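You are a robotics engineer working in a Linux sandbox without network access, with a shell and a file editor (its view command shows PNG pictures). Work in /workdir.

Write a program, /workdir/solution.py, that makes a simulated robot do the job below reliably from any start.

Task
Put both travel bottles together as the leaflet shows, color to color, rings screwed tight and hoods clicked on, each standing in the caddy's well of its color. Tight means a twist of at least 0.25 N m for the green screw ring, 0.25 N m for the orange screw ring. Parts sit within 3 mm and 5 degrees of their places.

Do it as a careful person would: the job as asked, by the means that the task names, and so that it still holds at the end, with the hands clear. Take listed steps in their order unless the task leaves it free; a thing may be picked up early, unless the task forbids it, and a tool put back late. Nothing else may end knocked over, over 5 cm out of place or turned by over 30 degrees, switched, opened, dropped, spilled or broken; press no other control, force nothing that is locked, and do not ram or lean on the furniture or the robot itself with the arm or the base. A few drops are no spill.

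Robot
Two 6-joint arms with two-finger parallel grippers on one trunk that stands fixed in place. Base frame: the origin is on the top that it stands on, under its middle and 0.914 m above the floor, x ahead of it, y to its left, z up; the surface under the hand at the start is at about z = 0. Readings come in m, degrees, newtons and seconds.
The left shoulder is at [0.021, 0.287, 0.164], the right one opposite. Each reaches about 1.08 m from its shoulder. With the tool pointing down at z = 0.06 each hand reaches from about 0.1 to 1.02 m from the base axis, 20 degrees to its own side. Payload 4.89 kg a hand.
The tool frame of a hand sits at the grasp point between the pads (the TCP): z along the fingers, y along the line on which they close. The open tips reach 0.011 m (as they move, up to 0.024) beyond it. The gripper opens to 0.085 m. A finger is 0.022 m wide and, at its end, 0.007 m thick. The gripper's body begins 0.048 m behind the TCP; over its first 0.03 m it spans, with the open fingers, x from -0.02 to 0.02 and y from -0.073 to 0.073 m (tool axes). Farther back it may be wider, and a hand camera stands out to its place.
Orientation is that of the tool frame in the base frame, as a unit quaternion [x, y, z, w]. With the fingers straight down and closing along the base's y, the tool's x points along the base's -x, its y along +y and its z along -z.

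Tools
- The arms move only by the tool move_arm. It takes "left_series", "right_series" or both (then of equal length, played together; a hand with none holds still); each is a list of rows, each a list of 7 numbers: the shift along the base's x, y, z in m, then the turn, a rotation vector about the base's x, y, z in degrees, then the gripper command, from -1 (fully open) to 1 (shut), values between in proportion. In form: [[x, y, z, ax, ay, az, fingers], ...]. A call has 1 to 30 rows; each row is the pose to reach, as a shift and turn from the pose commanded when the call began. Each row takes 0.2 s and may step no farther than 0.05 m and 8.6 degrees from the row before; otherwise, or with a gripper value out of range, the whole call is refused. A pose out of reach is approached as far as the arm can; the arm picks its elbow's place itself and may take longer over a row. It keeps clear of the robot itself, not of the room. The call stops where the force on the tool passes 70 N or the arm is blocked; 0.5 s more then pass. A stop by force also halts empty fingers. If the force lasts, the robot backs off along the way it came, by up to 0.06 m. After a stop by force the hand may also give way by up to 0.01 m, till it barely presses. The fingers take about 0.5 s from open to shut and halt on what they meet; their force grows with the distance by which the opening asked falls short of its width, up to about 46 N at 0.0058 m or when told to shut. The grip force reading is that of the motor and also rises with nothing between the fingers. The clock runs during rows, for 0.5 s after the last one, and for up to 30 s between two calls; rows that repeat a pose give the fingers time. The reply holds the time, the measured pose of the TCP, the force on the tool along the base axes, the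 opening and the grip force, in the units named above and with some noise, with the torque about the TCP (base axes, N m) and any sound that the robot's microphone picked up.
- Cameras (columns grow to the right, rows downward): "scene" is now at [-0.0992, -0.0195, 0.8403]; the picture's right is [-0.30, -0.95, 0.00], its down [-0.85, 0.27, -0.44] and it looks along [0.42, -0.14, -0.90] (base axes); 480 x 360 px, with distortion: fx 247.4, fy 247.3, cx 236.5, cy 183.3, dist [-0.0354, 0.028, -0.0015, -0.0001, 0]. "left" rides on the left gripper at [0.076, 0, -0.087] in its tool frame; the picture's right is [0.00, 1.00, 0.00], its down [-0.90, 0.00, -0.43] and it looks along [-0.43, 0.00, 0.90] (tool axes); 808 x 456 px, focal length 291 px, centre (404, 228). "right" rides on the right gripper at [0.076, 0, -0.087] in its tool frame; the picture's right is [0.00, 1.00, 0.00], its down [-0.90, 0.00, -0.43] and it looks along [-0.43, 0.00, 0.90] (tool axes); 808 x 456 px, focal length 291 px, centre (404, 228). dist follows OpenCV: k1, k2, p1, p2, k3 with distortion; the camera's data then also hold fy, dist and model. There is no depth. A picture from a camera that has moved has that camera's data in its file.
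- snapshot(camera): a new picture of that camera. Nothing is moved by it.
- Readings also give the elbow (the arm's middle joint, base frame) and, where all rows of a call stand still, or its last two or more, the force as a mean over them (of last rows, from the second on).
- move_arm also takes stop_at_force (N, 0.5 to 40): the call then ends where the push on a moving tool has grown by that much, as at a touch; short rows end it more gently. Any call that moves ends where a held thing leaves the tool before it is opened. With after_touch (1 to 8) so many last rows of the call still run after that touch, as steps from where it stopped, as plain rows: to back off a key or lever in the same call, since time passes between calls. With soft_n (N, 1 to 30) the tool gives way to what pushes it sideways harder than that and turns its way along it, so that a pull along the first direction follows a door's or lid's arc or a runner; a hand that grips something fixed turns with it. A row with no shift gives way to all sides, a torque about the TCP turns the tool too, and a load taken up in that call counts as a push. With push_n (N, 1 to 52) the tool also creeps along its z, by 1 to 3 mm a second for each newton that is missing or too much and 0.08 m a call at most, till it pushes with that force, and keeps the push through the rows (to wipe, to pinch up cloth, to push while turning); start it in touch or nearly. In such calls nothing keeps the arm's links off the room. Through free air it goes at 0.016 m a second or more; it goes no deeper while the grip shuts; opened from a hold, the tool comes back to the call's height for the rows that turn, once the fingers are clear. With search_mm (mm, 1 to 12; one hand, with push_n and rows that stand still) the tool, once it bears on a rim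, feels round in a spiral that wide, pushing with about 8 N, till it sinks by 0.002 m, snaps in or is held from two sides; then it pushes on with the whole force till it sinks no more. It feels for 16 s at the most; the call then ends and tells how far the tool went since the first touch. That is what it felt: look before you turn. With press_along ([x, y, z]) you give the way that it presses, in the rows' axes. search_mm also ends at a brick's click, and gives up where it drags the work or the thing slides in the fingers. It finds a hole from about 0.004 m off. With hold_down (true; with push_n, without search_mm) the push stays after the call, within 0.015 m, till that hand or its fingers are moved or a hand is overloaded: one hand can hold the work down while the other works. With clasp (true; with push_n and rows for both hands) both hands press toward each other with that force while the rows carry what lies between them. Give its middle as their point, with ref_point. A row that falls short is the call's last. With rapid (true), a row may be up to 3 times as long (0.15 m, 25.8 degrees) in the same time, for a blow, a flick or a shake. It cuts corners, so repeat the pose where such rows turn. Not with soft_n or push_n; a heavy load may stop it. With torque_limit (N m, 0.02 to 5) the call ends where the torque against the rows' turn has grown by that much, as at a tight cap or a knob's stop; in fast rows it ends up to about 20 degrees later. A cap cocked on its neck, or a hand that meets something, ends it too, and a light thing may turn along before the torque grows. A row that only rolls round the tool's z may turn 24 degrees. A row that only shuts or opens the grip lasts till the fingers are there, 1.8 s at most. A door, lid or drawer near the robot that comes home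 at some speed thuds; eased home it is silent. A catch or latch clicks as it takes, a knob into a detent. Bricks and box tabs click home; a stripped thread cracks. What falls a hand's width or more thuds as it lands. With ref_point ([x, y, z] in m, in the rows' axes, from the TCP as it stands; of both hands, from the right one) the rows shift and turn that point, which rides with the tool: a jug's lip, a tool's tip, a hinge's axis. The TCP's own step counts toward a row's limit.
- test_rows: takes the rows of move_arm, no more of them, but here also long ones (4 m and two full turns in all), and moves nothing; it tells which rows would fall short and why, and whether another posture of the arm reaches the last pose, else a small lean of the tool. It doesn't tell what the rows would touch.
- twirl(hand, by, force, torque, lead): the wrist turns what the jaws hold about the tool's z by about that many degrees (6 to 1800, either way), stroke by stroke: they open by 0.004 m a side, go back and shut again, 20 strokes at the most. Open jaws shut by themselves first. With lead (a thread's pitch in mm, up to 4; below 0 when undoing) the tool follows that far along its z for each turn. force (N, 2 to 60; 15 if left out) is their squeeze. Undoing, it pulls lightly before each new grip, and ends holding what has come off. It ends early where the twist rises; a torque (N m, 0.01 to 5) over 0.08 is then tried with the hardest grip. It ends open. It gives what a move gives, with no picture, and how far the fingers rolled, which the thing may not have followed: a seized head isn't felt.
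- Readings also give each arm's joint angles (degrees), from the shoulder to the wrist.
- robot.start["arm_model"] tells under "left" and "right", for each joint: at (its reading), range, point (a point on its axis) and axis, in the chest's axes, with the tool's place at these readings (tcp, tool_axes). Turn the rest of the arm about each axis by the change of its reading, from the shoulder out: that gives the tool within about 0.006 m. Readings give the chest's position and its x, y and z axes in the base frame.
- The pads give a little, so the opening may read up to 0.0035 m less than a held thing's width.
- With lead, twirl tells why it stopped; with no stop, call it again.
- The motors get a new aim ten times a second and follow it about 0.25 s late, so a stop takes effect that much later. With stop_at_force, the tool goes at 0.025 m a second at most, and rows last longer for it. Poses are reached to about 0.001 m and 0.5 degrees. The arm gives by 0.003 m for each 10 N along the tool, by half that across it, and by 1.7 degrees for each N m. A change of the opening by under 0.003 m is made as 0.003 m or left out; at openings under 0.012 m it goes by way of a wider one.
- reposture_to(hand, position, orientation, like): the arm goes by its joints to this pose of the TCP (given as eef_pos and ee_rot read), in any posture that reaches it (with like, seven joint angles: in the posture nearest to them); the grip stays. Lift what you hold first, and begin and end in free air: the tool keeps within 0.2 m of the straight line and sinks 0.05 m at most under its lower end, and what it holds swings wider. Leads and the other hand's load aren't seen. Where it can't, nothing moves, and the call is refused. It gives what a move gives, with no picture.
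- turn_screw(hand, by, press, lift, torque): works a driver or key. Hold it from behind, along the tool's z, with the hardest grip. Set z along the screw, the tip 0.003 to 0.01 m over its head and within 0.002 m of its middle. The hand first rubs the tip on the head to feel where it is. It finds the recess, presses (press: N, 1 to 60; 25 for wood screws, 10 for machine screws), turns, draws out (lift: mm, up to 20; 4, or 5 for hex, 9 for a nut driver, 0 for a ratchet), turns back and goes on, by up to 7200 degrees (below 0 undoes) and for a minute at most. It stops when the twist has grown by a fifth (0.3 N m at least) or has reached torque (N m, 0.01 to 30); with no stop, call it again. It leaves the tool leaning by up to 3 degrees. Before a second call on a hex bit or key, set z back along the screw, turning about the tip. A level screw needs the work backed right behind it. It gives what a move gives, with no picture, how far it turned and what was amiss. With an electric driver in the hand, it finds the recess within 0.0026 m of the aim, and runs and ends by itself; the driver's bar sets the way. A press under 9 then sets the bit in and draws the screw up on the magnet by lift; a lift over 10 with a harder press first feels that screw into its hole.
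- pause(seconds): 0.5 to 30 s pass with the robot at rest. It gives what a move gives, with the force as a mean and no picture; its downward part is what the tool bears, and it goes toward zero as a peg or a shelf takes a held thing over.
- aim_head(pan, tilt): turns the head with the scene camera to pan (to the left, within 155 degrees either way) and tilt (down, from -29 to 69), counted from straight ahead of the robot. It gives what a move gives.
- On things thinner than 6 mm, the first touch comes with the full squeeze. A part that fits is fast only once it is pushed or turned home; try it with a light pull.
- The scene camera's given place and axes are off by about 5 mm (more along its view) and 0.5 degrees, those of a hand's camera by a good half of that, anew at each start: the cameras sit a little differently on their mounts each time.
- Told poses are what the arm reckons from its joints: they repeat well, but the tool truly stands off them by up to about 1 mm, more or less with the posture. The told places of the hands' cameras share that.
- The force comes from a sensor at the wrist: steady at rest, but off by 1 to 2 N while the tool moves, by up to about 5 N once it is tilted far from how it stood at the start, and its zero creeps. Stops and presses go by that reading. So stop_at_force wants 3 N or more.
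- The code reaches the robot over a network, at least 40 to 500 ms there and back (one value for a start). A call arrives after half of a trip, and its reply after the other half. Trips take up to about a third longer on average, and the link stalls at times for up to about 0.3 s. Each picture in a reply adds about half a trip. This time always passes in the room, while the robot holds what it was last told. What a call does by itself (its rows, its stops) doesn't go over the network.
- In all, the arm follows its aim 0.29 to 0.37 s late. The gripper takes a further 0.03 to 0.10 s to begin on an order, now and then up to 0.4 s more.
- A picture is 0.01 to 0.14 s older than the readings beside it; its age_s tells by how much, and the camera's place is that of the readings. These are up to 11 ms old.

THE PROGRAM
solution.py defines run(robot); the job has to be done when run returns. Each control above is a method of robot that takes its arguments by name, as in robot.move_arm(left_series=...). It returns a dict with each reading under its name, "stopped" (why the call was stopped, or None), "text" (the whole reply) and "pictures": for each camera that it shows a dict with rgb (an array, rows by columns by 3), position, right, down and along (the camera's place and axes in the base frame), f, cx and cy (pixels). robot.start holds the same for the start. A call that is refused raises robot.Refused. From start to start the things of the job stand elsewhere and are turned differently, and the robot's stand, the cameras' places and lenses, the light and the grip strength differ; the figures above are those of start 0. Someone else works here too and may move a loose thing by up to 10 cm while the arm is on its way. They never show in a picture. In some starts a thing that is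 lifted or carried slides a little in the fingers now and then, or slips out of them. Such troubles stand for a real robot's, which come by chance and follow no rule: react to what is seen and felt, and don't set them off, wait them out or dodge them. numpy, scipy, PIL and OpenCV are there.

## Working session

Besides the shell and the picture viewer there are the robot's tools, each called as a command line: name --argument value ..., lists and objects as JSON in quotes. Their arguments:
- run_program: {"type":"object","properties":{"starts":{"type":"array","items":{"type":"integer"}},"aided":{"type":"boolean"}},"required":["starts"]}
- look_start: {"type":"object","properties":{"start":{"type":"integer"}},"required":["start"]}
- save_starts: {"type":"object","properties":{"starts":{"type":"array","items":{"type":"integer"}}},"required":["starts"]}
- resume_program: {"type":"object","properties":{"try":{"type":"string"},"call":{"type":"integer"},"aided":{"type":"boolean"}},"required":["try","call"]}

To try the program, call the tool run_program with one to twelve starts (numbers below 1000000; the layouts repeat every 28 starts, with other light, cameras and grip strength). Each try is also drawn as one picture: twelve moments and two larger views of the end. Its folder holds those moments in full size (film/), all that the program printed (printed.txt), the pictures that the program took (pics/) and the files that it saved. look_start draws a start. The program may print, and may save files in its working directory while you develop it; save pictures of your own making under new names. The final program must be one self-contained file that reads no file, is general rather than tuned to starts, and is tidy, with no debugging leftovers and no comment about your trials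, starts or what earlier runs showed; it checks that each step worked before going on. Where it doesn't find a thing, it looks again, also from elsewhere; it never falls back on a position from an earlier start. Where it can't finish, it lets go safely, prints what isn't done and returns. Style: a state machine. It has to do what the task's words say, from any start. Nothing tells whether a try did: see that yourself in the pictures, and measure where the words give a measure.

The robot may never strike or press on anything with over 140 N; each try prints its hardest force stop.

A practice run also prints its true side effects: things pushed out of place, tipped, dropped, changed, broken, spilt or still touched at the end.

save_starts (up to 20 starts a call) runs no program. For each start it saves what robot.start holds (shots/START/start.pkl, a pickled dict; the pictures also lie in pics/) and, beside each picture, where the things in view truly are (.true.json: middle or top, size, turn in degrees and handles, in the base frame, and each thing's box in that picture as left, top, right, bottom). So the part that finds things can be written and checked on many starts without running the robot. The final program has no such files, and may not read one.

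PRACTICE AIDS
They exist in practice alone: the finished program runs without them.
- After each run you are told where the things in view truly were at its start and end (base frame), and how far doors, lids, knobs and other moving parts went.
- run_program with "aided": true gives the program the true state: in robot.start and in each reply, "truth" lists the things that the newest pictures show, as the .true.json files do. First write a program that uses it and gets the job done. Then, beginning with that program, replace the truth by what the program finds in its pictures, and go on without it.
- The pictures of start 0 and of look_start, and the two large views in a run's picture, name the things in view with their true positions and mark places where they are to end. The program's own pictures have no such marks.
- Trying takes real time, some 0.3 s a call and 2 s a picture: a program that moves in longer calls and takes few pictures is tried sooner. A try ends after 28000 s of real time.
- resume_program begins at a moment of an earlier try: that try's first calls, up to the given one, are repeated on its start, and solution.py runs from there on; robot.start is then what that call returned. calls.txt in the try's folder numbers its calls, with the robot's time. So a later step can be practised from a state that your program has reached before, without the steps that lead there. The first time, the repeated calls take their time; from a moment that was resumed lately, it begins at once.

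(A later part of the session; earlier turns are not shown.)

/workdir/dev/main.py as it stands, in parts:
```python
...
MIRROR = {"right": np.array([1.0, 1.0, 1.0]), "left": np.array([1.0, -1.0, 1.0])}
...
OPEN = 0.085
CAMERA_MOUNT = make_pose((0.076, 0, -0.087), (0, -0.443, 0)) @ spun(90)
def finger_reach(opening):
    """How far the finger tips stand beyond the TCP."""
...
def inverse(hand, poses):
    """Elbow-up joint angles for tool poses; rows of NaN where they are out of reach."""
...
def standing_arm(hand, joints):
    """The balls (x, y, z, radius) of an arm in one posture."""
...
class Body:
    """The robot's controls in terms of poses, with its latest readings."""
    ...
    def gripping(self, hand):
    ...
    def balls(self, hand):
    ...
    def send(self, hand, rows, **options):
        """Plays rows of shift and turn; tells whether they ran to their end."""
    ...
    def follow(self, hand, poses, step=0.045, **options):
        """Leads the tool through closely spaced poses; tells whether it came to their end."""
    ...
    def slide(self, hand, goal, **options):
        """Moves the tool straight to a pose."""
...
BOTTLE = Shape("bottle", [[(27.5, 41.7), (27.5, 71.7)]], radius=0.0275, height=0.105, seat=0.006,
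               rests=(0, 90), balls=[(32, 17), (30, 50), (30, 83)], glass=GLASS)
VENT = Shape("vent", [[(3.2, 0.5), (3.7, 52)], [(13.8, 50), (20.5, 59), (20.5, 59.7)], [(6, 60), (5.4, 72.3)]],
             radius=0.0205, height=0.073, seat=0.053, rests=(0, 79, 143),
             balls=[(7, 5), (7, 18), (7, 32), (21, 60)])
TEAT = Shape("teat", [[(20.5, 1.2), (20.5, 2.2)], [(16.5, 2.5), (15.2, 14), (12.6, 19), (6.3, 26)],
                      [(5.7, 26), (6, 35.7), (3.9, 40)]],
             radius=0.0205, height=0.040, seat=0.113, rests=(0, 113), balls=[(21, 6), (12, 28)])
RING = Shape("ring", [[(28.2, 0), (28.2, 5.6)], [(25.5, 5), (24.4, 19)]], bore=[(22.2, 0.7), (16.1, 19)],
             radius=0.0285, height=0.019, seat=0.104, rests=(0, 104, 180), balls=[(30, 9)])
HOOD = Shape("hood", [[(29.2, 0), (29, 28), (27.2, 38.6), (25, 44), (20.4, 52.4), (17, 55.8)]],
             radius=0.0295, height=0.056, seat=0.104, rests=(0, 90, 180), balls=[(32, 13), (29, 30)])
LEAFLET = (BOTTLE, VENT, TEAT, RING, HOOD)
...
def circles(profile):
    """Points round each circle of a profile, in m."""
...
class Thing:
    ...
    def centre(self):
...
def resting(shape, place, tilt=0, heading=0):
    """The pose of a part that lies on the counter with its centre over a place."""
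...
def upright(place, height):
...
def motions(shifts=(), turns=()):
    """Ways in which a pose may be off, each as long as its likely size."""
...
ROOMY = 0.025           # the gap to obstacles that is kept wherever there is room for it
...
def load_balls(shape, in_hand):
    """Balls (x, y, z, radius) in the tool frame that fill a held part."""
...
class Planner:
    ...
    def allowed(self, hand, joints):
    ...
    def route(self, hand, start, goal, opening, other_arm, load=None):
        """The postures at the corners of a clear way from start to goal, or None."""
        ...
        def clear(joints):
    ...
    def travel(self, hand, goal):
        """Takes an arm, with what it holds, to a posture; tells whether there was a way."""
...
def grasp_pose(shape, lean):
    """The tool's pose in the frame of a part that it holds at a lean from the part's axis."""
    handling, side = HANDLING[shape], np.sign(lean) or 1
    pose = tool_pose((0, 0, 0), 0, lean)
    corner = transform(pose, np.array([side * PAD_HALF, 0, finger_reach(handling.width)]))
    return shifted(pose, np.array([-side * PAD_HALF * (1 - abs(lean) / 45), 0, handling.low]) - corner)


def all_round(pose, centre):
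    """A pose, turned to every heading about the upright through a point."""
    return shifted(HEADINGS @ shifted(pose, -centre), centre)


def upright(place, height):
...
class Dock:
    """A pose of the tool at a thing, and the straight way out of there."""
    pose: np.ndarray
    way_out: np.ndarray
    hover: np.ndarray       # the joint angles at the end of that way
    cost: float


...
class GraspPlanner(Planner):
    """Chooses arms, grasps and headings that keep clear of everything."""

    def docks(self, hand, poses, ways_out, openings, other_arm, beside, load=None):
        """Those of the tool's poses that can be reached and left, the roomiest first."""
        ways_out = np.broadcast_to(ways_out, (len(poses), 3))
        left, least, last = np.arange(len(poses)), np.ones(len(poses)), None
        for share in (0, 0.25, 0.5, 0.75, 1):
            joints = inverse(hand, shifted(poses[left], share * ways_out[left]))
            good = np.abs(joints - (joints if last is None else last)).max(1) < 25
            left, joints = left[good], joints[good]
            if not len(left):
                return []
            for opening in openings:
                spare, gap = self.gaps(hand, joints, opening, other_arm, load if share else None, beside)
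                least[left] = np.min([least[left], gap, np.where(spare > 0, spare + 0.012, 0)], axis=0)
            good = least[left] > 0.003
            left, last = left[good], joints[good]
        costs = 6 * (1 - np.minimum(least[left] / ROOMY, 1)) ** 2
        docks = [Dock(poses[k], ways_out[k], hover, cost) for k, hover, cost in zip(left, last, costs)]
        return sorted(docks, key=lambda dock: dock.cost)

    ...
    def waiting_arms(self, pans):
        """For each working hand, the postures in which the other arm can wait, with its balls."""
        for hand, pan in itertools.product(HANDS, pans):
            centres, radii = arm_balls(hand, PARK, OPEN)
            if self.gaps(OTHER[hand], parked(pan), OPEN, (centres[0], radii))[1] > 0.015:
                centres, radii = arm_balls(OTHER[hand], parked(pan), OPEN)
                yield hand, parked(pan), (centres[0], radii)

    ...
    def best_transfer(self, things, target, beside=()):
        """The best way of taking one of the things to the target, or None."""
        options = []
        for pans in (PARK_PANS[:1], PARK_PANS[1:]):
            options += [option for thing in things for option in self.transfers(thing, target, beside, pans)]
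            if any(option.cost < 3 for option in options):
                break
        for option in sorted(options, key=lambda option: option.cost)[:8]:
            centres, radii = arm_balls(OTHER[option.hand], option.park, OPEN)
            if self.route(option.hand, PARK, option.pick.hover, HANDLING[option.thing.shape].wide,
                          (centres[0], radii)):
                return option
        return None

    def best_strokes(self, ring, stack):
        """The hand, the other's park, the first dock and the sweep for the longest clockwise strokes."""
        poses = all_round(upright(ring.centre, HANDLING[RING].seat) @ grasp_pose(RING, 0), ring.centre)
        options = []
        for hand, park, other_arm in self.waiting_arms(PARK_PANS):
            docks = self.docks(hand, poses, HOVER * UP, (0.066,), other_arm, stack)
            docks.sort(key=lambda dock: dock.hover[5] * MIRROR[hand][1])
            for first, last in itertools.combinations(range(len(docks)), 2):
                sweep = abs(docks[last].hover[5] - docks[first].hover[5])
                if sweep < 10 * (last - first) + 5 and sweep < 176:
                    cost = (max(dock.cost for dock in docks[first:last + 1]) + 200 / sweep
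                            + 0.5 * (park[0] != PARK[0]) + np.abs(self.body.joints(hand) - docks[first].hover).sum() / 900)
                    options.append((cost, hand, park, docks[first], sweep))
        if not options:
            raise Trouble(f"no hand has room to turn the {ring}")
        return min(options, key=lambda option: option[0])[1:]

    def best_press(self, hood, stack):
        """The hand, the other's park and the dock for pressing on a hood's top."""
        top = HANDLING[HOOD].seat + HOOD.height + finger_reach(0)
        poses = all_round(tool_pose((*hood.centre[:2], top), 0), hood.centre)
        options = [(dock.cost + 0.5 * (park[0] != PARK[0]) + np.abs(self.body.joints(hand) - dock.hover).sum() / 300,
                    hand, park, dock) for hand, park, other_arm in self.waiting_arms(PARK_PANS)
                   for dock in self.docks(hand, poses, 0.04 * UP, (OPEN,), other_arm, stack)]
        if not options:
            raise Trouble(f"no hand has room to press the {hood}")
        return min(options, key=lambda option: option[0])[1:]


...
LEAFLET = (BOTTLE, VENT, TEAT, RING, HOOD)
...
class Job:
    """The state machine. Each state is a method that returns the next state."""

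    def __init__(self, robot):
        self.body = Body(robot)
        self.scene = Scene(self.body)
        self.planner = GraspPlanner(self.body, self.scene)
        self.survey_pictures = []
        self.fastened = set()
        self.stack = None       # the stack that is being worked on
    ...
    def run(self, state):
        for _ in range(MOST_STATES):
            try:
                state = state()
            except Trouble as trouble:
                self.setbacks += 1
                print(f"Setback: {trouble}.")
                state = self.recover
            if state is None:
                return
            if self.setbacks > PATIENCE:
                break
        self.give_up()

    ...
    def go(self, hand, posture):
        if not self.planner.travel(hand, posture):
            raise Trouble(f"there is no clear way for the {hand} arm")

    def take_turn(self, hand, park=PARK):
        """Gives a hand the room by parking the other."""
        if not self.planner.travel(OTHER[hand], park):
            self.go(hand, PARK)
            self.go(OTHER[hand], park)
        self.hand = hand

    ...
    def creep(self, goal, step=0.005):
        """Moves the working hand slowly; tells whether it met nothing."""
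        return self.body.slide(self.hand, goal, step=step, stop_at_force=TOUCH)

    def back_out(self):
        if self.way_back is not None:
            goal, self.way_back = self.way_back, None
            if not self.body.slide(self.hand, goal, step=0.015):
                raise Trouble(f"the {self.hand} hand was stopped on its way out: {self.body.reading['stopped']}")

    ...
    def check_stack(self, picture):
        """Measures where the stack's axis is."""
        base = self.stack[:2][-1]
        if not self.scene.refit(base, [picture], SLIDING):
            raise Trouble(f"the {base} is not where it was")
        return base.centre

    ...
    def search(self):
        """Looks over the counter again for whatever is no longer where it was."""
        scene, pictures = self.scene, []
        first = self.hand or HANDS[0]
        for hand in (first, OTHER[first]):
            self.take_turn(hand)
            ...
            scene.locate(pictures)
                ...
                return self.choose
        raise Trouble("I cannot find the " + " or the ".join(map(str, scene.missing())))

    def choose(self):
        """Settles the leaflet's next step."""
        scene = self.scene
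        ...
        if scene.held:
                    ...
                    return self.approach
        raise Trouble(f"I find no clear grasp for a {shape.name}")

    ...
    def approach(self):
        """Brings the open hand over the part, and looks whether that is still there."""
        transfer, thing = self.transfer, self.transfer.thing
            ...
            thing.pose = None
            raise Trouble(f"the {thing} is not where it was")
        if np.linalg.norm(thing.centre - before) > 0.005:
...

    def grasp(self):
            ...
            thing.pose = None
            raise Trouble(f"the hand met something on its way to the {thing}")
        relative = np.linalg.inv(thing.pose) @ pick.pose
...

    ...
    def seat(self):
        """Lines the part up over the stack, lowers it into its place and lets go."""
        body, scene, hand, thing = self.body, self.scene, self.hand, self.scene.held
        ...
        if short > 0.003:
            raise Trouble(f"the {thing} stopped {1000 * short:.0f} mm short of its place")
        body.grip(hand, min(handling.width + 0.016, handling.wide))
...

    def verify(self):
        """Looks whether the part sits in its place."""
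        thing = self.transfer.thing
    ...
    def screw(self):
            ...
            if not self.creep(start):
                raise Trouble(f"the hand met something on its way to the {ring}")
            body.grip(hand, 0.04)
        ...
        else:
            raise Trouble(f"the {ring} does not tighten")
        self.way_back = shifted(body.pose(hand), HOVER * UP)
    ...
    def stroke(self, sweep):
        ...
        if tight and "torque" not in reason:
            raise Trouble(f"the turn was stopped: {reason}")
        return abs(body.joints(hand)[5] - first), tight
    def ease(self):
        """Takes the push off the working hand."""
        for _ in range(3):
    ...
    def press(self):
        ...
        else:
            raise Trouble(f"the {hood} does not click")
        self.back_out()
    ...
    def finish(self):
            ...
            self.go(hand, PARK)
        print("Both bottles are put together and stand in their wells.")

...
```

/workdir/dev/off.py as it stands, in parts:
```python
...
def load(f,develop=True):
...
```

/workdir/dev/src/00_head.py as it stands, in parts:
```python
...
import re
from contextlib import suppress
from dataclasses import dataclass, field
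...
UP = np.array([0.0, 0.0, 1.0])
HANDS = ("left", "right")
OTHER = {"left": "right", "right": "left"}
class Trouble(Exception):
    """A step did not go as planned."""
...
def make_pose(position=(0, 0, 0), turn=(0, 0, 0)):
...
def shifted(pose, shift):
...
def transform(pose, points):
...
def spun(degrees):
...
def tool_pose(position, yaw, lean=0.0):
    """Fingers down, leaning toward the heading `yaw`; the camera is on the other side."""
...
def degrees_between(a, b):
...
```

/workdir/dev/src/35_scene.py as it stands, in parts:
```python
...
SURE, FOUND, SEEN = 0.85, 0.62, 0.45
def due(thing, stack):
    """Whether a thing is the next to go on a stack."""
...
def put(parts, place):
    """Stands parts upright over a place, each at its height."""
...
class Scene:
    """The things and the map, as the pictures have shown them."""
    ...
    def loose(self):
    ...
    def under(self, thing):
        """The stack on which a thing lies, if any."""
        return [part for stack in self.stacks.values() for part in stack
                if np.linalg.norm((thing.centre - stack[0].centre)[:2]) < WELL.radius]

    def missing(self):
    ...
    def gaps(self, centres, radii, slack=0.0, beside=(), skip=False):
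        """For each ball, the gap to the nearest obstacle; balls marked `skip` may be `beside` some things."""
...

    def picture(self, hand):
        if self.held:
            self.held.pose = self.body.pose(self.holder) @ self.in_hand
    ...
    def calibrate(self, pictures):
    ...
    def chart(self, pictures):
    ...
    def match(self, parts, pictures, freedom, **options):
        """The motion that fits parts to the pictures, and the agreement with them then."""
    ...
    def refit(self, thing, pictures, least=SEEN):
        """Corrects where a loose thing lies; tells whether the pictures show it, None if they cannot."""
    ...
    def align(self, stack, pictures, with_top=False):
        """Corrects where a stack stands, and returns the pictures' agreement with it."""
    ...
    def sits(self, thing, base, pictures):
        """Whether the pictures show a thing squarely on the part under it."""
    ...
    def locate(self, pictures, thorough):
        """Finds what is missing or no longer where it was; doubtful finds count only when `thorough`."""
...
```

```bash
cd /workdir && python3 - <<'E'
import pickle,glob,numpy as np
for run in sorted(glob.glob('runs/022_*')):
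    last={}
    for f in sorted(glob.glob(run+'/p*.pkl')):
        d=pickle.load(open(f,'rb')); n=int(f[-7:-4])
        for t in d['truth'] or []:
            if 'centre' not in t or 'vent' in t['name'] or 'teat' in t['name']: continue
            c=np.array(t['centre']); k=t['name']
            if k in last and np.linalg.norm(c-last[k][0])>0.012 and abs(c[2]-last[k][0][2])<0.003 and c[2]<0.06: print(run[9:],k,last[k][1],last[k][2],'->',n,d['state'],last[k][0].round(3),c.round(3))
            last[k]=(c,n,d['state'])
E
grep -h -A3 "APPROACH" runs/022_start19/log.txt | tail -22 | cut -c1-150; grep -B1 -A8 "^SEARCH" runs/022_start3/log.txt | head -3; grep -h -B8 "^TROUBLE the green bottle" runs/022_start[13]/log.txt | cut -c1-150
```

```text
start1 orange travel bottle 28 search -> 29 search [0.221 0.344 0.053] [0.242 0.363 0.054]
start19 orange bottle hood 34 verify -> 35 approach [ 0.395 -0.289  0.028] [ 0.35  -0.242  0.028]
start19 orange bottle hood 35 approach -> 36 grasp [ 0.35  -0.242  0.028] [ 0.335 -0.228  0.028]
start3 green travel bottle 18 survey -> 19 approach [ 0.23  -0.079  0.053] [ 0.277 -0.024  0.053]
start6 green screw ring 50 grasp -> 51 recover [ 0.215 -0.377  0.01 ] [ 0.233 -0.377  0.01 ]
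   #159 t301 l n2 [0.2 0.1 70.7]  -> 414.1 98.4 293.3 F 1.3 -1.0 -0.2 Tz 0.01 w 44.5 g 0 q6 151
   #160 t306 l n17 [47.1 364.1 95.5]  -> 461.3 462.2 389.1 F 1.5 -1.6 0.7 Tz -0.23 w 44.5 g 0 q6 -14
--
APPROACH #207 real 666
   orange ring 169.5 264.0 9.5 tilt 0 left lean -15 park -18.0 cost 1.1
   #208 t405 r n13 [116.0 -491.7 185.2]  -> 461.6 -462.6 389.0 F 0.8 0.1 0.2 Tz -0.04 w 66.0 g 0 q6 -14
   #209 t408 l n11 [-284.2 -219.8 -282.6]  -> 177.0 242.1 106.4 F 0.8 -0.7 -0.7 Tz 0.02 w 78.5 g 0 q6 -39
--
APPROACH #256 real 893
   green hood 175.5 84.1 28.0 tilt 0 right lean 0 park -18.0 cost 0.5
   #257 t506 l n3 [0.4 0.4 110.1]  -> 416.1 99.8 314.6 F 0.2 -1.4 -0.6 Tz -0.02 w 66.0 g 0 q6 -43
   #258 t509 l n10 [45.3 362.8 74.5]  -> 461.0 462.8 388.9 F 1.2 -2.7 0.0 Tz -0.36 w 66.0 g 0 q6 -14
--
APPROACH #288 real 986
   orange hood 394.2 -288.1 28.0 tilt 0 left lean 0 park -18.0 cost 0.7
   #289 t560 r n13 [115.9 -491.7 166.2]  -> 461.3 -462.6 388.9 F 0.5 0.7 0.0 Tz -0.01 w 85.3 g 0 q6 -14
   #290 t564 l n20 [-67.3 -750.7 -211.2]  -> 393.9 -288.0 177.5 F 0.8 -1.4 0.0 Tz -0.01 w 81.9 g 0 q6 25
--
APPROACH #310 real 1038
   orange hood 335.5 -228.2 28.0 tilt 0 left lean 0 park -18.0 cost 0.7
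   #311 t603 l n17 [-341.1 -450.4 -232.3]  -> 335.3 -228.4 137.9 F 1.0 -0.9 -0.9 Tz 0.00 w 81.9 g 0 q6 36
   #312 t604 l n1 [0.0 0.1 -30.0]  -> 336.1 -228.2 107.3 F 0.6 -1.0 0.4 Tz 0.01 w 81.9 g 0 q6 36
CHOOSE #42 real 151
SEARCH #42 real 151
   #43 t86 l n3 [-0.0 -0.5 110.5]  -> 228.9 -79.7 265.6 F 0.4 -0.1 -1.1 Tz 0.00 w 85.2 g 0 q6 -13
   #72 t140 l n12 [315.7 -339.4 46.3]  -> 662.8 183.4 369.8 F -0.8 0.3 0.2 Tz 0.02 w 66.0 g 0 q6 -142
CHOOSE #73 real 218
APPROACH #73 real 220
   green bottle 156.0 -15.2 27.5 tilt 90 right lean 45 park -18.0 cost 3.1
   #74 t148 l n20 [-201.2 278.6 18.9]  -> 461.5 462.8 389.2 F -0.2 1.0 -0.9 Tz 0.10 w 66.0 g 0 q6 -14
   #75 t152 r n16 [-289.8 465.8 -275.4]  -> 171.2 3.0 113.6 F -0.7 -1.0 0.0 Tz 0.03 w 80.1 g 0 q6 4
   pic 31 #76
   fit green bottle dof 3 ok score 0.91 -> 0.91 moved -1.5 0.1 0.0 tilt 90.0 ERR -9.5 -8.1 -0.5 tilt 90 yaw -41.0
TROUBLE the green bottle is not where it was
--
   #36 t68 l n11 [-138.5 114.1 -22.7]  -> 323.9 576.7 366.2 F 1.0 0.1 -0.6 Tz 0.03 w 85.2 g 0 q6 -123
   #38 t72 l n13 [345.0 -368.0 13.2]  -> 668.5 208.2 379.4 F 0.1 1.1 -0.4 Tz 0.00 w 85.2 g 0 q6 -144
CHOOSE #39 real 134
APPROACH #39 real 140
   green bottle 229.5 -79.8 52.5 tilt 0 left lean 0 park -18.0 cost 0.5
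   #40 t83 l n14 [-438.9 -288.3 -224.6]  -> 229.1 -79.6 154.4 F 0.3 0.4 -0.5 Tz 0.01 w 80.4 g 0 q6 -14
   pic 19 #41
   fit green bottle dof 2 FAILED score -1.00 -> -1.00 moved 0.0 0.0 0.0 tilt 0.0 ERR -47.5 -55.8 -0.5 tilt 0 yaw -147.0
TROUBLE the green bottle is not where it was
```

```bash
cd /workdir && cat > dev/src/45_grasp.py <<'E'
# ---------------------------------------------------------------- grasps

@dataclass(frozen=True)
class Grip:
    low: float              # how near the finger tips come to the part's lower end
    width: float            # what the opening reads on the part
    squeeze: float          # opening asked for in the grip
    wide: float             # opening on the way in
    flipped: bool = False   # for a part that lies foot up


GRIPS = {BOTTLE: Grip(0.0550, 0.0545, 0.0500, 0.080),
         VENT: Grip(0.0635, 0.0125, 0.0080, 0.036),
         TEAT: Grip(0.0055, 0.0275, 0.0270, 0.060),
         RING: Grip(0.0064, 0.0495, 0.0460, 0.078),
         HOOD: Grip(0.0080, 0.0550, 0.0520, 0.082)}
FLIPPED_GRIPS = {BOTTLE: Grip(0.040, 0.0545, 0.050, 0.080, True),
                 VENT: Grip(0.036, 0.0065, 0.002, 0.030, True),
                 RING: Grip(0.005, 0.0550, 0.051, 0.080, True),
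                 HOOD: Grip(0.030, 0.0550, 0.052, 0.082, True)}
HOVER = 0.08
PAD_HALF = 0.011
LOOSE_ON_RING = 0.066
# Between -75 and -15 degrees the camera would look straight down a part's axis.
LEANS = (-90, -75, -15, 0, 15, 30, 45, 60, 75, 90)
HEADINGS = np.array([spun(degrees) for degrees in range(0, 360, 10)])
PARK = np.array([-18.0, 10, 72, 44, 102, -14])
PARK_PANS = (-18, -50, -85, 20, 55)
FREE_SPOTS = np.mgrid[0.26:0.5:0.03, -0.39:0.4:0.03, 0.04:0.05].reshape(3, -1).T


def grasp_pose(shape, grip, lean):
    """The tool's pose in the frame of a part that it holds at a lean from the part's axis."""
    side = np.sign(lean) or 1
    pose = tool_pose((0, 0, 0), 0, lean)
    corner = transform(pose, np.array([side * PAD_HALF, 0, finger_reach(grip.width)]))
    pose = shifted(pose, np.array([-side * PAD_HALF * (1 - abs(lean) / 45), 0, grip.low]) - corner)
    return make_pose(UP * shape.height, (np.pi, 0, 0)) @ pose if grip.flipped else pose


def all_round(pose, centre):
    """A pose, turned to every heading about the upright through a point."""
    return shifted(HEADINGS @ shifted(pose, -centre), centre)


def parked(pan):
    return np.r_[pan, PARK[1:]]


@dataclass
class Dock:
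    """A pose of the tool at a thing, and the straight way out of there."""
    pose: np.ndarray
    way_out: np.ndarray
    hover: np.ndarray       # the joint angles at the end of that way
    cost: float


@dataclass
class Transfer:
    thing: Thing
    grip: Grip
    hand: str
    park: np.ndarray        # where the other arm waits
    pick: Dock
    cost: float
    tries: int              # at seating the thing, before it is set down for a new grasp


class GraspPlanner(Planner):
    """Chooses arms, grasps and headings that keep clear of everything."""

    def docks(self, hand, poses, ways_out, openings, other_arm, beside, load=None):
        """Those of the tool's poses that can be reached and left, the roomiest first."""
        ways_out = np.broadcast_to(ways_out, (len(poses), 3))
        left, least, last = np.arange(len(poses)), np.ones(len(poses)), None
        for share in (0, 0.25, 0.5, 0.75, 1):
            joints = inverse(hand, shifted(poses[left], share * ways_out[left]))
            good = np.abs(joints - (joints if last is None else last)).max(1) < 25
            left, joints = left[good], joints[good]
            if not len(left):
                return []
            spare, gap = self.gaps(hand, joints, openings, other_arm, load if share else None, beside)
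            least[left] = np.min([least[left], gap, np.where(spare > 0, spare + 0.012, 0)], axis=0)
            good = (least[left] > 0.003) & (self.allowed(hand, joints) | (share < 1))
            left, last = left[good], joints[good]
        costs = 6 * (1 - np.minimum(least[left] / ROOMY, 1)) ** 2
        docks = [Dock(poses[k], ways_out[k], hover, cost) for k, hover, cost in zip(left, last, costs)]
        return sorted(docks, key=lambda dock: dock.cost)

    def pick_docks(self, hand, thing, grip, grasp, other_arm):
        poses = thing.pose @ HEADINGS @ grasp
        poses = poses[(np.abs(poses[:, 2, 1]) < max(0.1, 1.2 - thing.tilt / 40)) & (poses[:, 2, 2] < 0)]
        load = load_balls(thing.shape, np.linalg.inv(grasp)) - [0, 0, 0, 0.012]
        stack = self.scene.under(thing)
        return [dock for ways_out in ([UP] if stack else [UP, -poses[:, :3, 2]])
                for dock in self.docks(hand, poses, HOVER * ways_out, (grip.wide, grip.width),
                                       other_arm, [thing, *stack], load)]

    def put_docks(self, hand, thing, grip, in_hand, target, other_arm, stack):
        poses = target @ HEADINGS @ np.linalg.inv(in_hand)
        poses = all_round(poses[poses[:, 2, 2].argmin()], transform(target, UP * thing.shape.height / 2))
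        return self.docks(hand, poses, HOVER * UP, (grip.wide, grip.width), other_arm, [thing, *stack],
                          load_balls(thing.shape, in_hand))

    def waiting_arms(self, pans):
        """For each working hand, the postures in which the other arm can wait, with its balls."""
        for hand, pan in itertools.product(HANDS, pans):
            if self.gaps(OTHER[hand], parked(pan), [OPEN], standing_arm(hand, PARK))[1] > 0.015:
                yield hand, parked(pan), standing_arm(OTHER[hand], parked(pan))

    def transfers(self, thing, grip, target, stack, pans):
        """Ways of taking a thing to a target pose, on a stack or on the counter."""
        for (hand, park, other_arm), lean in itertools.product(self.waiting_arms(pans), LEANS):
            grasp = grasp_pose(thing.shape, grip, lean)
            picks = self.pick_docks(hand, thing, grip, grasp, other_arm)
            puts = picks and self.put_docks(hand, thing, grip, np.linalg.inv(grasp), target, other_arm, stack)
            for pick in picks if puts else []:
                tilt = degrees_between(-pick.pose[:3, 2], UP)
                cost = (pick.cost + min(put.cost + np.abs(put.hover - pick.hover).sum() / 400 for put in puts)
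                        + (abs(lean) / 40) ** 1.5 + (lean < 0) + (tilt / 40) ** 1.5
                        + np.abs(pick.hover - PARK).sum() / 600 + 0.5 * (park[0] != PARK[0]))
                yield Transfer(thing, grip, hand, park, pick, cost, 2 if stack else 0)

    def best_transfer(self, things, grip, target, stack=()):
        """The best way of taking one of the things to the target, or None."""
        options = []
        for pans in (PARK_PANS[:1], PARK_PANS[1:]):
            options += [option for thing in things for option in self.transfers(thing, grip, target, stack, pans)]
            if any(option.cost < 3 for option in options):
                break
        for option in sorted(options, key=lambda option: option.cost)[:8]:
            if self.route(option.hand, PARK, option.pick.hover, grip.wide, standing_arm(OTHER[option.hand], option.park)):
                return option
        return None

    def free_places(self, thing):
        """Poses in which a thing can be set down with room all round, the most useful first."""
        room = self.scene.gaps(FREE_SPOTS, 0.0, beside=[thing], skip=True)
        merit = np.minimum(room, 0.15) - 0.05 * np.linalg.norm(FREE_SPOTS - thing.centre, axis=1)
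        spots = []
        for spot in FREE_SPOTS[np.argsort(-merit)]:
            if len(spots) < 3 and all(np.linalg.norm(spot - other) > 0.15 for other in spots):
                spots.append(spot)
        # A vent stands only in its rack.
        tilts = [tilt for tilt in thing.shape.rests if tilt or thing.shape is not VENT]
        return [resting(thing.shape, spot, tilt) for tilt in tilts for spot in spots]

    def best_detour(self, thing):
        """The best way of taking a thing to where it is easier to grasp, or None."""
        for target, grips in itertools.product(self.free_places(thing), (GRIPS, FLIPPED_GRIPS)):
            if thing.shape in grips and (transfer := self.best_transfer([thing], grips[thing.shape], target)):
                return transfer
        return None

    def best_strokes(self, ring, stack):
        """The hand, the other's park, the first dock and the sweep for the longest clockwise strokes."""
        poses = all_round(upright(ring.centre, RING.seat) @ grasp_pose(RING, GRIPS[RING], 0), ring.centre)
        options = []
        for hand, park, other_arm in self.waiting_arms(PARK_PANS):
            docks = self.docks(hand, poses, HOVER * UP, [LOOSE_ON_RING], other_arm, stack)
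            docks.sort(key=lambda dock: dock.hover[5] * MIRROR[hand][1])
            for first, last in itertools.combinations(range(len(docks)), 2):
                sweep = abs(docks[last].hover[5] - docks[first].hover[5])
                if sweep < 10 * (last - first) + 5 and sweep < 176:
                    cost = (max(dock.cost for dock in docks[first:last + 1]) + 200 / sweep + 0.5 * (park[0] != PARK[0])
                            + np.abs(self.body.joints(hand) - docks[first].hover).sum() / 900)
                    options.append((cost, hand, park, docks[first], sweep))
        return self.cheapest(options, f"no hand has room to turn the {ring}")

    def best_press(self, hood, stack):
        """The hand, the other's park and the dock for pressing on a hood's top."""
        poses = all_round(tool_pose((*hood.centre[:2], HOOD.seat + HOOD.height + finger_reach(0)), 0), hood.centre)
        options = [(dock.cost + 0.5 * (park[0] != PARK[0]) + np.abs(self.body.joints(hand) - dock.hover).sum() / 300,
                    hand, park, dock) for hand, park, other_arm in self.waiting_arms(PARK_PANS)
                   for dock in self.docks(hand, poses, 0.04 * UP, [OPEN], other_arm, stack)]
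        return self.cheapest(options, f"no hand has room to press the {hood}")

    def cheapest(self, options, complaint):
        if not options:
            self.shunned.clear()
            raise Trouble(complaint)
        return min(options, key=lambda option: option[0])[1:]


E
cat > dev/src/50_job.py <<'E'
# ---------------------------------------------------------------- the job

# Survey views of the right hand: the camera's place, its heading and how far it looks ahead.
NEAR_VIEWS = (((0.46, -0.46, 0.50), 0, -15), ((0.60, -0.15, 0.48), 0, -5), ((0.29, 0.02, 0.47), 20, -10),
              ((0.33, -0.22, 0.45), 90, 0), ((0.18, -0.15, 0.45), 0, 30), ((0.36, -0.30, 0.45), -70, 5))
FAR_VIEWS = (((0.30, -0.64, 0.46), 70, 20), ((0.74, -0.25, 0.46), 150, 30))
TOUCH = 6.0             # N
TIGHT = 0.40            # N m, well over the 0.25 that is asked for
THREAD = 540            # degrees by which a ring turns until it is tight
SCREWED_DOWN = 0.098    # height of a tight ring's foot
PATIENCE = 10           # setbacks in a row
MOST_STATES = 400


def view_posture(hand, place, heading, ahead):
    pose = tool_pose((0, 0, 0), heading * MIRROR[hand][1], ahead + np.degrees(np.arcsin(CAMERA_MOUNT[0, 2])))
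    return inverse(hand, shifted(pose, place * MIRROR[hand] - (pose @ CAMERA_MOUNT)[:3, 3]))[0]


class Job:
    """The state machine. Each state is a method that returns the next state."""

    def __init__(self, robot):
        self.body = Body(robot)
        self.scene = Scene(self.body)
        self.planner = GraspPlanner(self.body, self.scene)
        self.surveyed = False
        self.inspected = False
        self.fastened = set()
        self.turned = Counter()     # degrees by which each ring has been screwed on
        self.stack = None           # the stack that is being worked on
        self.transfer = None        # the part that is being moved, and how
        self.hand = HANDS[0]        # the working hand,
        self.dock = None            # where it is headed,
        self.way_back = None        # and where it is in free air again
        self.setbacks = 0           # since the last step that worked

    def run(self, state):
        try:
            for _ in range(MOST_STATES):
                try:
                    state = state()
                except Trouble as trouble:
                    print(f"Setback: {trouble}.")
                    self.setbacks += 1
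                    state = self.recover
                if state is None or self.setbacks > PATIENCE:
                    break
        finally:
            self.finish()

    def progress(self):
        self.setbacks, self.dock = 0, None
        self.planner.shunned.clear()
        return self.choose

    # ------------------------------------------------------------ small moves

    def go(self, hand, posture):
        if not self.planner.travel(hand, posture):
            raise Trouble(f"there is no clear way for the {hand} arm")

    def take_turn(self, hand, park=PARK):
        """Gives a hand the room by parking the other."""
        if not self.planner.travel(OTHER[hand], park):
            self.go(hand, PARK)
            self.go(OTHER[hand], park)
        self.hand = hand

    def view(self, hand, views):
        """Pictures from high above; after a setback they are taken from other places."""
        self.take_turn(hand)
        if hand != self.scene.holder:
            self.body.asked[hand] = OPEN
        pictures = []
        for place, heading, ahead in views:
            x, y, turn = min(self.setbacks, 3) * self.planner.random.uniform(-1, 1, 3) * [0.02, 0.02, 10]
            if self.planner.travel(hand, view_posture(hand, np.add(place, (x, y, 0)), heading + turn, ahead)):
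                pictures.append(self.scene.picture(hand))
        if not pictures:
            raise Trouble(f"the {hand} hand cannot get a view of the counter")
        return pictures

    def creep(self, goal, step=0.005):
        """Moves the working hand slowly; tells whether it met nothing."""
        return self.body.slide(self.hand, goal, step=step, stop_at_force=TOUCH)

    def back_out(self):
        if self.way_back is not None and not self.body.slide(self.hand, self.way_back, step=0.015):
            raise Trouble(f"the {self.hand} hand was stopped on its way out: {self.body.reading['stopped']}")
        self.way_back = None

    def let_go(self):
        grip = self.transfer.grip
        self.scene.release()
        self.body.grip(self.hand, min(grip.width + 0.016, grip.wide))
        self.back_out()

    def check_place(self, thing):
        """Looks where a loose thing lies; tells how far that is from where it was thought to be."""
        before = thing.centre
        if not self.scene.refit(thing, [self.scene.picture(self.hand)]):
            thing.pose = None
            raise Trouble(f"the {thing} is not where it was")
        return np.linalg.norm(thing.centre - before)

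    def check_hold(self, picture):
        """Makes sure that the part is still between the fingers, and measures whether it has slid."""
        scene, thing, tool = self.scene, self.scene.held, self.body.pose(self.hand)
        if not self.body.gripping(self.hand):
            raise Trouble(f"the {thing} has slipped out")
        x, y, z = tool[:3, :3].T
        freedom = motions([0.003 * x, 0.001 * y, 0.003 * z], [0.06 * y, 0.005 * x])
        motion, score = scene.match([thing], [picture], freedom, pivot=tool[:3, 3] + 0.01 * z)
        if (score or 0) > SEEN and np.linalg.norm((motion @ thing.pose - thing.pose)[:3, 3]) > 0.0025:
            thing.pose = motion @ thing.pose
            scene.in_hand = np.linalg.inv(tool) @ thing.pose

    def check_stack(self, picture):
        """Measures where the stack's axis is."""
        if self.scene.align(self.stack, [picture], with_top=True) <= SEEN:
            self.stack[0].pose = None
            raise Trouble(f"the {self.stack[0]} is not where it was")
        return self.stack[0].centre

    # ------------------------------------------------------------ states: looking

    def survey(self):
        """Calibrates the cameras, finds the things and maps the counter."""
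        body, scene = self.body, self.scene
        pictures = [scene.picture(hand) for hand in HANDS]
        for hand in HANDS:
            body.slide(hand, shifted(body.pose(hand), UP * (0.38 - body.pose(hand)[2, 3])))
        for hand in HANDS:
            if self.planner.travel(hand, parked(body.joints(hand)[0])):
                pictures.append(scene.picture(hand))
        for hand in sorted(HANDS, key=lambda hand: -body.joints(hand)[0]):
            self.go(hand, PARK)
        for hand in HANDS:
            pictures += self.view(hand, NEAR_VIEWS)
        scene.calibrate(pictures)
        for hand in reversed(HANDS):
            pictures += self.view(hand, FAR_VIEWS)
        scene.locate(pictures, thorough=True)
        scene.chart(pictures)
        self.surveyed = True
        return self.progress()

    def search(self):
        """Looks over the counter again: with one hand, and with both if that leaves doubts."""
        scene, stuck = self.scene, self.setbacks > 1 and not self.scene.held
        pictures = self.view(self.hand, NEAR_VIEWS + FAR_VIEWS)
        scene.locate(pictures, thorough=False)
        if scene.missing() or stuck:
            pictures += self.view(OTHER[self.hand], NEAR_VIEWS + FAR_VIEWS)
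            scene.locate(pictures, thorough=True)
        if scene.missing():
            raise Trouble("I cannot find the " + " or the ".join(map(str, scene.missing())))
        if stuck:
            scene.chart(pictures)
        return self.choose

    def choose(self):
        """Settles the leaflet's next step."""
        scene, planner = self.scene, self.planner
        if scene.missing():
            return self.search
        if scene.held:
            return self.carry
        for self.stack in scene.stacks.values():
            top = self.stack[-1]
            if top.shape in (RING, HOOD) and top not in self.fastened:
                return self.screw if top.shape is RING else self.press
        done = min(len(stack) for stack in scene.stacks.values()) - 1
        if done == len(LEAFLET):
            return self.inspect
        shape = LEAFLET[done]
        for self.stack in scene.stacks.values():
            parts = [part for part in scene.loose() if part.shape is shape and due(part, self.stack)]
            self.transfer = planner.best_transfer(parts, GRIPS[shape], upright(self.stack[0].centre, shape.seat), self.stack)
            if self.transfer:
                return self.approach
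        for part in scene.loose():
            self.transfer = part.shape is shape and planner.best_detour(part)
            if self.transfer:
                return self.approach
        planner.shunned.clear()
        raise Trouble(f"I find no clear grasp for a {shape.name}")

    # ------------------------------------------------------------ states: moving a part

    def approach(self):
        """Brings the open hand over the part, and looks whether that is still there."""
        transfer, thing = self.transfer, self.transfer.thing
        self.take_turn(transfer.hand, transfer.park)
        self.body.asked[self.hand], self.dock = transfer.grip.wide, transfer.pick
        self.go(self.hand, self.dock.hover)
        relative = np.linalg.inv(thing.pose) @ self.dock.pose
        if self.check_place(thing) > 0.005:
            return self.choose
        self.dock.pose = thing.pose @ relative
        return self.grasp

    def grasp(self):
        """Goes down round the part, centres on it, grips it and lifts it."""
        body, scene, hand, dock = self.body, self.scene, self.hand, self.dock
        thing, grip = self.transfer.thing, self.transfer.grip
        self.way_back = shifted(dock.pose, dock.way_out)
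        body.slide(hand, self.way_back)
        if not self.creep(dock.pose):
            raise Trouble(f"the hand met something on its way to the {thing}")
        relative = np.linalg.inv(thing.pose) @ dock.pose
        self.check_place(thing)
        self.creep(thing.pose @ relative)
        width = body.grip(hand, grip.squeeze)
        if abs(width - grip.width) > 0.004 or not body.gripping(hand):
            raise Trouble(f"the fingers did not get a good grip on the {thing}")
        scene.take(thing, hand)
        self.dock, body.clicks = None, 0
        self.back_out()
        self.check_hold(scene.picture(hand))
        return self.carry

    def carry(self):
        """Takes the part over its stack or, failing that, over a free spot of the counter."""
        body, scene, planner, transfer = self.body, self.scene, self.planner, self.transfer
        hand, thing = scene.holder, scene.held
        self.take_turn(hand, transfer.park)
        options = [(self.set_down, target, ()) for target in planner.free_places(thing)]
        if transfer.tries and due(thing, self.stack):
            options.insert(0, (self.seat, upright(self.stack[0].centre, thing.shape.seat), self.stack))
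        for state, target, stack in options:
            docks = planner.put_docks(hand, thing, transfer.grip, scene.in_hand, target, body.balls(OTHER[hand]), stack)
            docks.sort(key=lambda dock: dock.cost + np.abs(dock.hover - body.joints(hand)).sum() / 300)
            for dock in docks[:4]:
                if planner.travel(hand, dock.hover):
                    self.dock = dock
                    return state
        planner.shunned.clear()
        raise Trouble(f"there is no clear way to carry the {thing}")

    def seat(self):
        """Lines the part up over the stack, lowers it into its place and lets go."""
        body, scene, hand, thing = self.body, self.scene, self.hand, self.scene.held
        picture = scene.picture(hand)
        self.check_hold(picture)
        target = upright(self.check_stack(picture), thing.shape.seat)
        target[:3, :3] = Rotation.align_vectors([UP], [thing.pose[:3, 2]])[0].as_matrix() @ thing.pose[:3, :3]
        goal = target @ np.linalg.inv(scene.in_hand)
        self.way_back = shifted(goal, HOVER * UP)
        body.slide(hand, self.way_back)
        if self.creep(shifted(goal, 0.006 * UP)):
            self.creep(goal, step=0.002)
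        short = body.pose(hand)[2, 3] - goal[2, 3]
        if short > 0.0035:
            self.transfer.tries -= 1
            raise Trouble(f"the {thing} stopped {1000 * short:.0f} mm short of its place")
        self.let_go()
        return self.verify

    def verify(self):
        """Looks whether the part sits in its place."""
        thing, picture = self.transfer.thing, self.scene.picture(self.hand)
        thing.pose = upright(self.stack[0].centre, thing.shape.seat)
        self.scene.align(self.stack, [picture], with_top=True)
        if not self.scene.sits(thing, self.stack[-1], [picture]):
            thing.pose = None
            raise Trouble(f"the {thing} does not sit in its place")
        self.stack.append(thing)
        return self.progress()

    def set_down(self):
        """Lowers the part until it touches, and lets go."""
        body, scene, hand = self.body, self.scene, self.hand
        outline = transform(body.pose(hand) @ scene.in_hand, circles(sum(scene.held.shape.body, [])))
        self.way_back = body.aim[hand]
        self.creep(shifted(self.way_back, -outline[..., 2].min() * UP), step=0.003)
        self.let_go()
        self.dock = None
        self.setbacks += 1
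        return self.choose

    # ------------------------------------------------------------ states: fastening

    def screw(self):
        """Turns the ring down stroke by stroke until it is tight."""
        body, scene, ring = self.body, self.scene, self.stack[-1]
        hand, park, self.dock, sweep = self.planner.best_strokes(ring, self.stack)
        self.take_turn(hand, park)
        body.asked[hand] = LOOSE_ON_RING
        self.go(hand, self.dock.hover)
        grasp = self.dock.pose.copy()
        grasp[:2, 3] = self.check_stack(scene.picture(hand))[:2]
        self.way_back = shifted(grasp, HOVER * UP)
        body.slide(hand, self.way_back)
        for _ in range(int(2 * THREAD / sweep) + 1):
            start = shifted(grasp, -0.005 * np.clip(self.turned[ring] / THREAD, 0, 1) * UP)
            if not self.creep(start):
                raise Trouble(f"the hand met something on its way to the {ring}")
            if abs(body.grip(hand, 0.04) - GRIPS[RING].width) > 0.005:
                raise Trouble(f"the fingers did not get a good grip on the {ring}")
            angle, tight = self.stroke(ring, sweep)
            if tight and self.turned[ring] < 0.7 * THREAD and self.setbacks < 3:
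                self.stroke(ring, -angle)
                raise Trouble(f"the {ring} jammed before it was down")
            body.grip(hand, LOOSE_ON_RING)
            if tight:
                break
            level = shifted(start, UP * (body.aim[hand][2, 3] - start[2, 3]))
            body.follow(hand, [level @ spun(part) for part in np.linspace(angle, 0, 40)])
        else:
            raise Trouble(f"the {ring} does not tighten")
        self.back_out()
        ring.pose = upright(ring.centre, SCREWED_DOWN)
        self.check_stack(scene.picture(hand))
        self.fastened.add(ring)
        return self.progress()

    def stroke(self, ring, sweep):
        """One clockwise turn of the wrist: how far it went, and whether the twist stopped it.

        The hand presses down meanwhile, so that the bottle does not turn along.
        """
        body, hand = self.body, self.hand
        first = body.joints(hand)[5]
        rows = [(0, 0, 0, 0, 0, -angle) for angle in np.r_[0, 0, np.linspace(0, sweep, int(abs(sweep) / 6.7) + 2)]]
        push = 32 if self.turned[ring] < 1.3 * THREAD else 50
        body.send(hand, rows, push_n=push, torque_limit=TIGHT if sweep > 0 else 2 * TIGHT)
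        angle, reason = np.sign(sweep) * abs(body.joints(hand)[5] - first), body.reading["stopped"]
        self.turned[ring] += angle
        self.way_back = shifted(body.pose(hand), HOVER * UP)
        self.ease()
        if reason and "torque" not in reason:
            raise Trouble(f"the turn was stopped: {reason}")
        return angle, bool(reason)

    def ease(self):
        """Takes the push off the working hand."""
        for _ in range(3):
            push = self.body.force(self.hand)[2]
            if push < 4:
                break
            self.body.send(self.hand, [(0, 0, 0.00042 * push, 0, 0, 0)] * 2)

    def press(self):
        """Presses the hood home with the shut fingers, harder and harder until it clicks."""
        body, scene, hood = self.body, self.scene, self.stack[-1]
        hand, park, self.dock = self.planner.best_press(hood, self.stack)
        self.take_turn(hand, park)
        self.go(hand, self.dock.hover)
        goal = self.dock.pose.copy()
        goal[:2, 3] = self.check_stack(scene.picture(hand))[:2]
        body.grip(hand, 0.0)
        self.way_back = shifted(goal, self.dock.way_out)
        body.slide(hand, shifted(goal, 0.02 * UP))
        touched = not self.creep(shifted(goal, -0.005 * UP), step=0.003)
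        for force in (15, 28, 40, 52):
            if touched and not body.clicks:
                body.send(hand, np.zeros((10, 6)), push_n=force)
                self.ease()
        self.back_out()
        body.grip(hand, OPEN)
        if not body.clicks:
            if self.setbacks or not touched:
                self.stack.pop()
            raise Trouble(f"the {hood} does not click")
        self.check_stack(scene.picture(hand))
        self.fastened.add(hood)
        return self.progress()

    # ------------------------------------------------------------ states: endings

    def recover(self):
        """Gets the working hand clear, and looks round again unless it still holds its part."""
        body, scene, hand = self.body, self.scene, self.hand
        if self.dock:
            self.planner.shunned.append((hand, self.dock.hover))
        if scene.held and not body.gripping(scene.holder):
            scene.release().pose = None
        with suppress(Trouble):
            if hand != scene.holder and body.gripping(hand):
                body.grip(hand, min(body.width(hand) + 0.016, OPEN))
            self.back_out()
        self.dock = self.way_back = None
        if not self.surveyed:
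            return self.survey
        return self.choose if scene.held else self.search

    def inspect(self):
        """Takes a last look at both bottles."""
        pictures = self.view(self.hand, NEAR_VIEWS)
        for colour, stack in self.scene.stacks.items():
            if self.scene.align(stack, pictures, with_top=True) < FOUND:
                raise Trouble(f"I cannot see the {colour} bottle in its well")
        self.inspected = True

    def finish(self):
        """Sets down whatever is still held, parks the hands and tells how far the job got."""
        self.recover()
        if self.scene.held:
            self.hand, self.transfer.tries = self.scene.holder, 0
            with suppress(Trouble):
                self.carry()
            with suppress(Trouble):
                self.set_down()
        for hand in (self.hand, OTHER[self.hand]):
            with suppress(Trouble):
                self.go(hand, PARK)
        if self.inspected:
            print("Both bottles are put together and stand in their wells.")
            return
        for colour, (_, *parts) in self.scene.stacks.items():
            steps = [f"fasten the {part.shape.name}" for part in parts[LEAFLET.index(RING):] if part not in self.fastened]
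            steps += [f"put in the {shape.name}" for shape in LEAFLET[len(parts):]]
            print(f"Not done for the {colour} bottle: {', '.join(steps) or 'the last check'}.")


def run(robot):
    job = Job(robot)
    job.run(job.survey)
E
python3 - <<'E'
p='/workdir/dev/src/35_scene.py'; s=open(p).read()
s=s.replace('''    def picture(self, hand):
''','''    def take(self, thing, hand):
        self.held, self.holder, self.in_hand = thing, hand, np.linalg.inv(self.body.pose(hand)) @ thing.pose

    def release(self):
        thing, thing.pose = self.held, self.body.pose(self.holder) @ self.in_hand
        self.held = self.holder = self.in_hand = None
        return thing

    def picture(self, hand):
''')
s=s.replace('''        return [part for stack in self.stacks.values() for part in stack
                if np.linalg''','''        return [part for stack in self.stacks.values() for part in stack
                if np.linalg''')
open(p,'w').write(s)
p='/workdir/dev/src/00_head.py'; s=open(p).read()
s=s.replace("from contextlib","from collections import Counter\nfrom contextlib")
open(p,'w').write(s)
E
sed -n 1,75p dev/src/35_scene.py
```

```text
# ---------------------------------------------------------------- what is known of the counter

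# Agreement with the pictures that leaves no doubt, that counts as a find, and that confirms a known thing.
SURE, FOUND, SEEN = 0.85, 0.62, 0.45


def due(thing, stack):
    """Whether a thing is the next to go on a stack."""
    return (LEAFLET[len(stack) - 1:][:1] == (thing.shape,)
            and (thing.colour == stack[0].colour or thing.colour not in COLOURS))


def put(parts, place):
    """Stands parts upright over a place, each at its height."""
    for part in parts:
        part.pose = upright(place, part.pose[2, 3])


class Scene:
    """The things and the map, as the pictures have shown them."""

    def __init__(self, body):
        self.body = body
        self.cameras = {hand: Camera() for hand in HANDS}
        self.things = [Thing(shape, colour) for shape in (WELL, BOTTLE, HOOD, RING) for colour in COLOURS]
        self.things += [Thing(shape, colour) for shape, colour in 2 * [(VENT, "blue")] + 2 * [(TEAT, "grey")]]
        self.stacks = {well.colour: [well] for well in self.things[:2]}
        self.held = None        # the thing in a hand,
        self.holder = None      # that hand,
        self.in_hand = None     # and the thing's pose in its tool frame
        unseen = np.zeros(GRID_SIZE, bool)
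        unseen[int((0.25 - GRID_ORIGIN[0]) / CELL):, :, :int(CEILING / CELL)] = True
        self.fill(unseen)

    def fill(self, solid):
        self.distance = (ndimage.distance_transform_edt(~solid, CELL) - CELL / 2).astype(np.float32)

    def known(self, but=None):
        return [thing for thing in self.things if thing.pose is not None and thing is not but]

    def loose(self):
        placed = [thing for stack in self.stacks.values() for thing in stack]
        return [thing for thing in self.things if thing not in placed and thing is not self.held]

    def under(self, thing):
        """The stack on which a thing lies, if any."""
        return [part for stack in self.stacks.values() for part in stack
                if np.linalg.norm((thing.centre - stack[0].centre)[:2]) < WELL.radius]

    def missing(self):
        return [thing for thing in self.things if thing.pose is None]

    def gaps(self, centres, radii, slack=0.0, beside=(), skip=False):
        """For each ball, the gap to the nearest obstacle; balls marked `skip` may be `beside` some things."""
        cells = ((centres - GRID_ORIGIN) / CELL).reshape(-1, 3).T
        gaps = ndimage.map_coordinates(self.distance, cells, order=1, mode="nearest")
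        gaps = gaps.reshape(centres.shape[:-1]) + np.maximum(centres[..., 2] - GRID_SIZE[2] * CELL, 0) + slack
        for thing in self.known(but=self.held):
            gaps = np.minimum(gaps, np.where(skip & (thing in beside), 1.0, thing.distance(centres)))
        return gaps - radii

    def take(self, thing, hand):
        self.held, self.holder, self.in_hand = thing, hand, np.linalg.inv(self.body.pose(hand)) @ thing.pose

    def release(self):
        thing, thing.pose = self.held, self.body.pose(self.holder) @ self.in_hand
        self.held = self.holder = self.in_hand = None
        return thing

    def picture(self, hand):
        if self.held:
            self.held.pose = self.body.pose(self.holder) @ self.in_hand
        return Picture(hand, self.body.snapshot(hand), self.body, self.cameras[hand]).develop()

    def calibrate(self, pictures):
```

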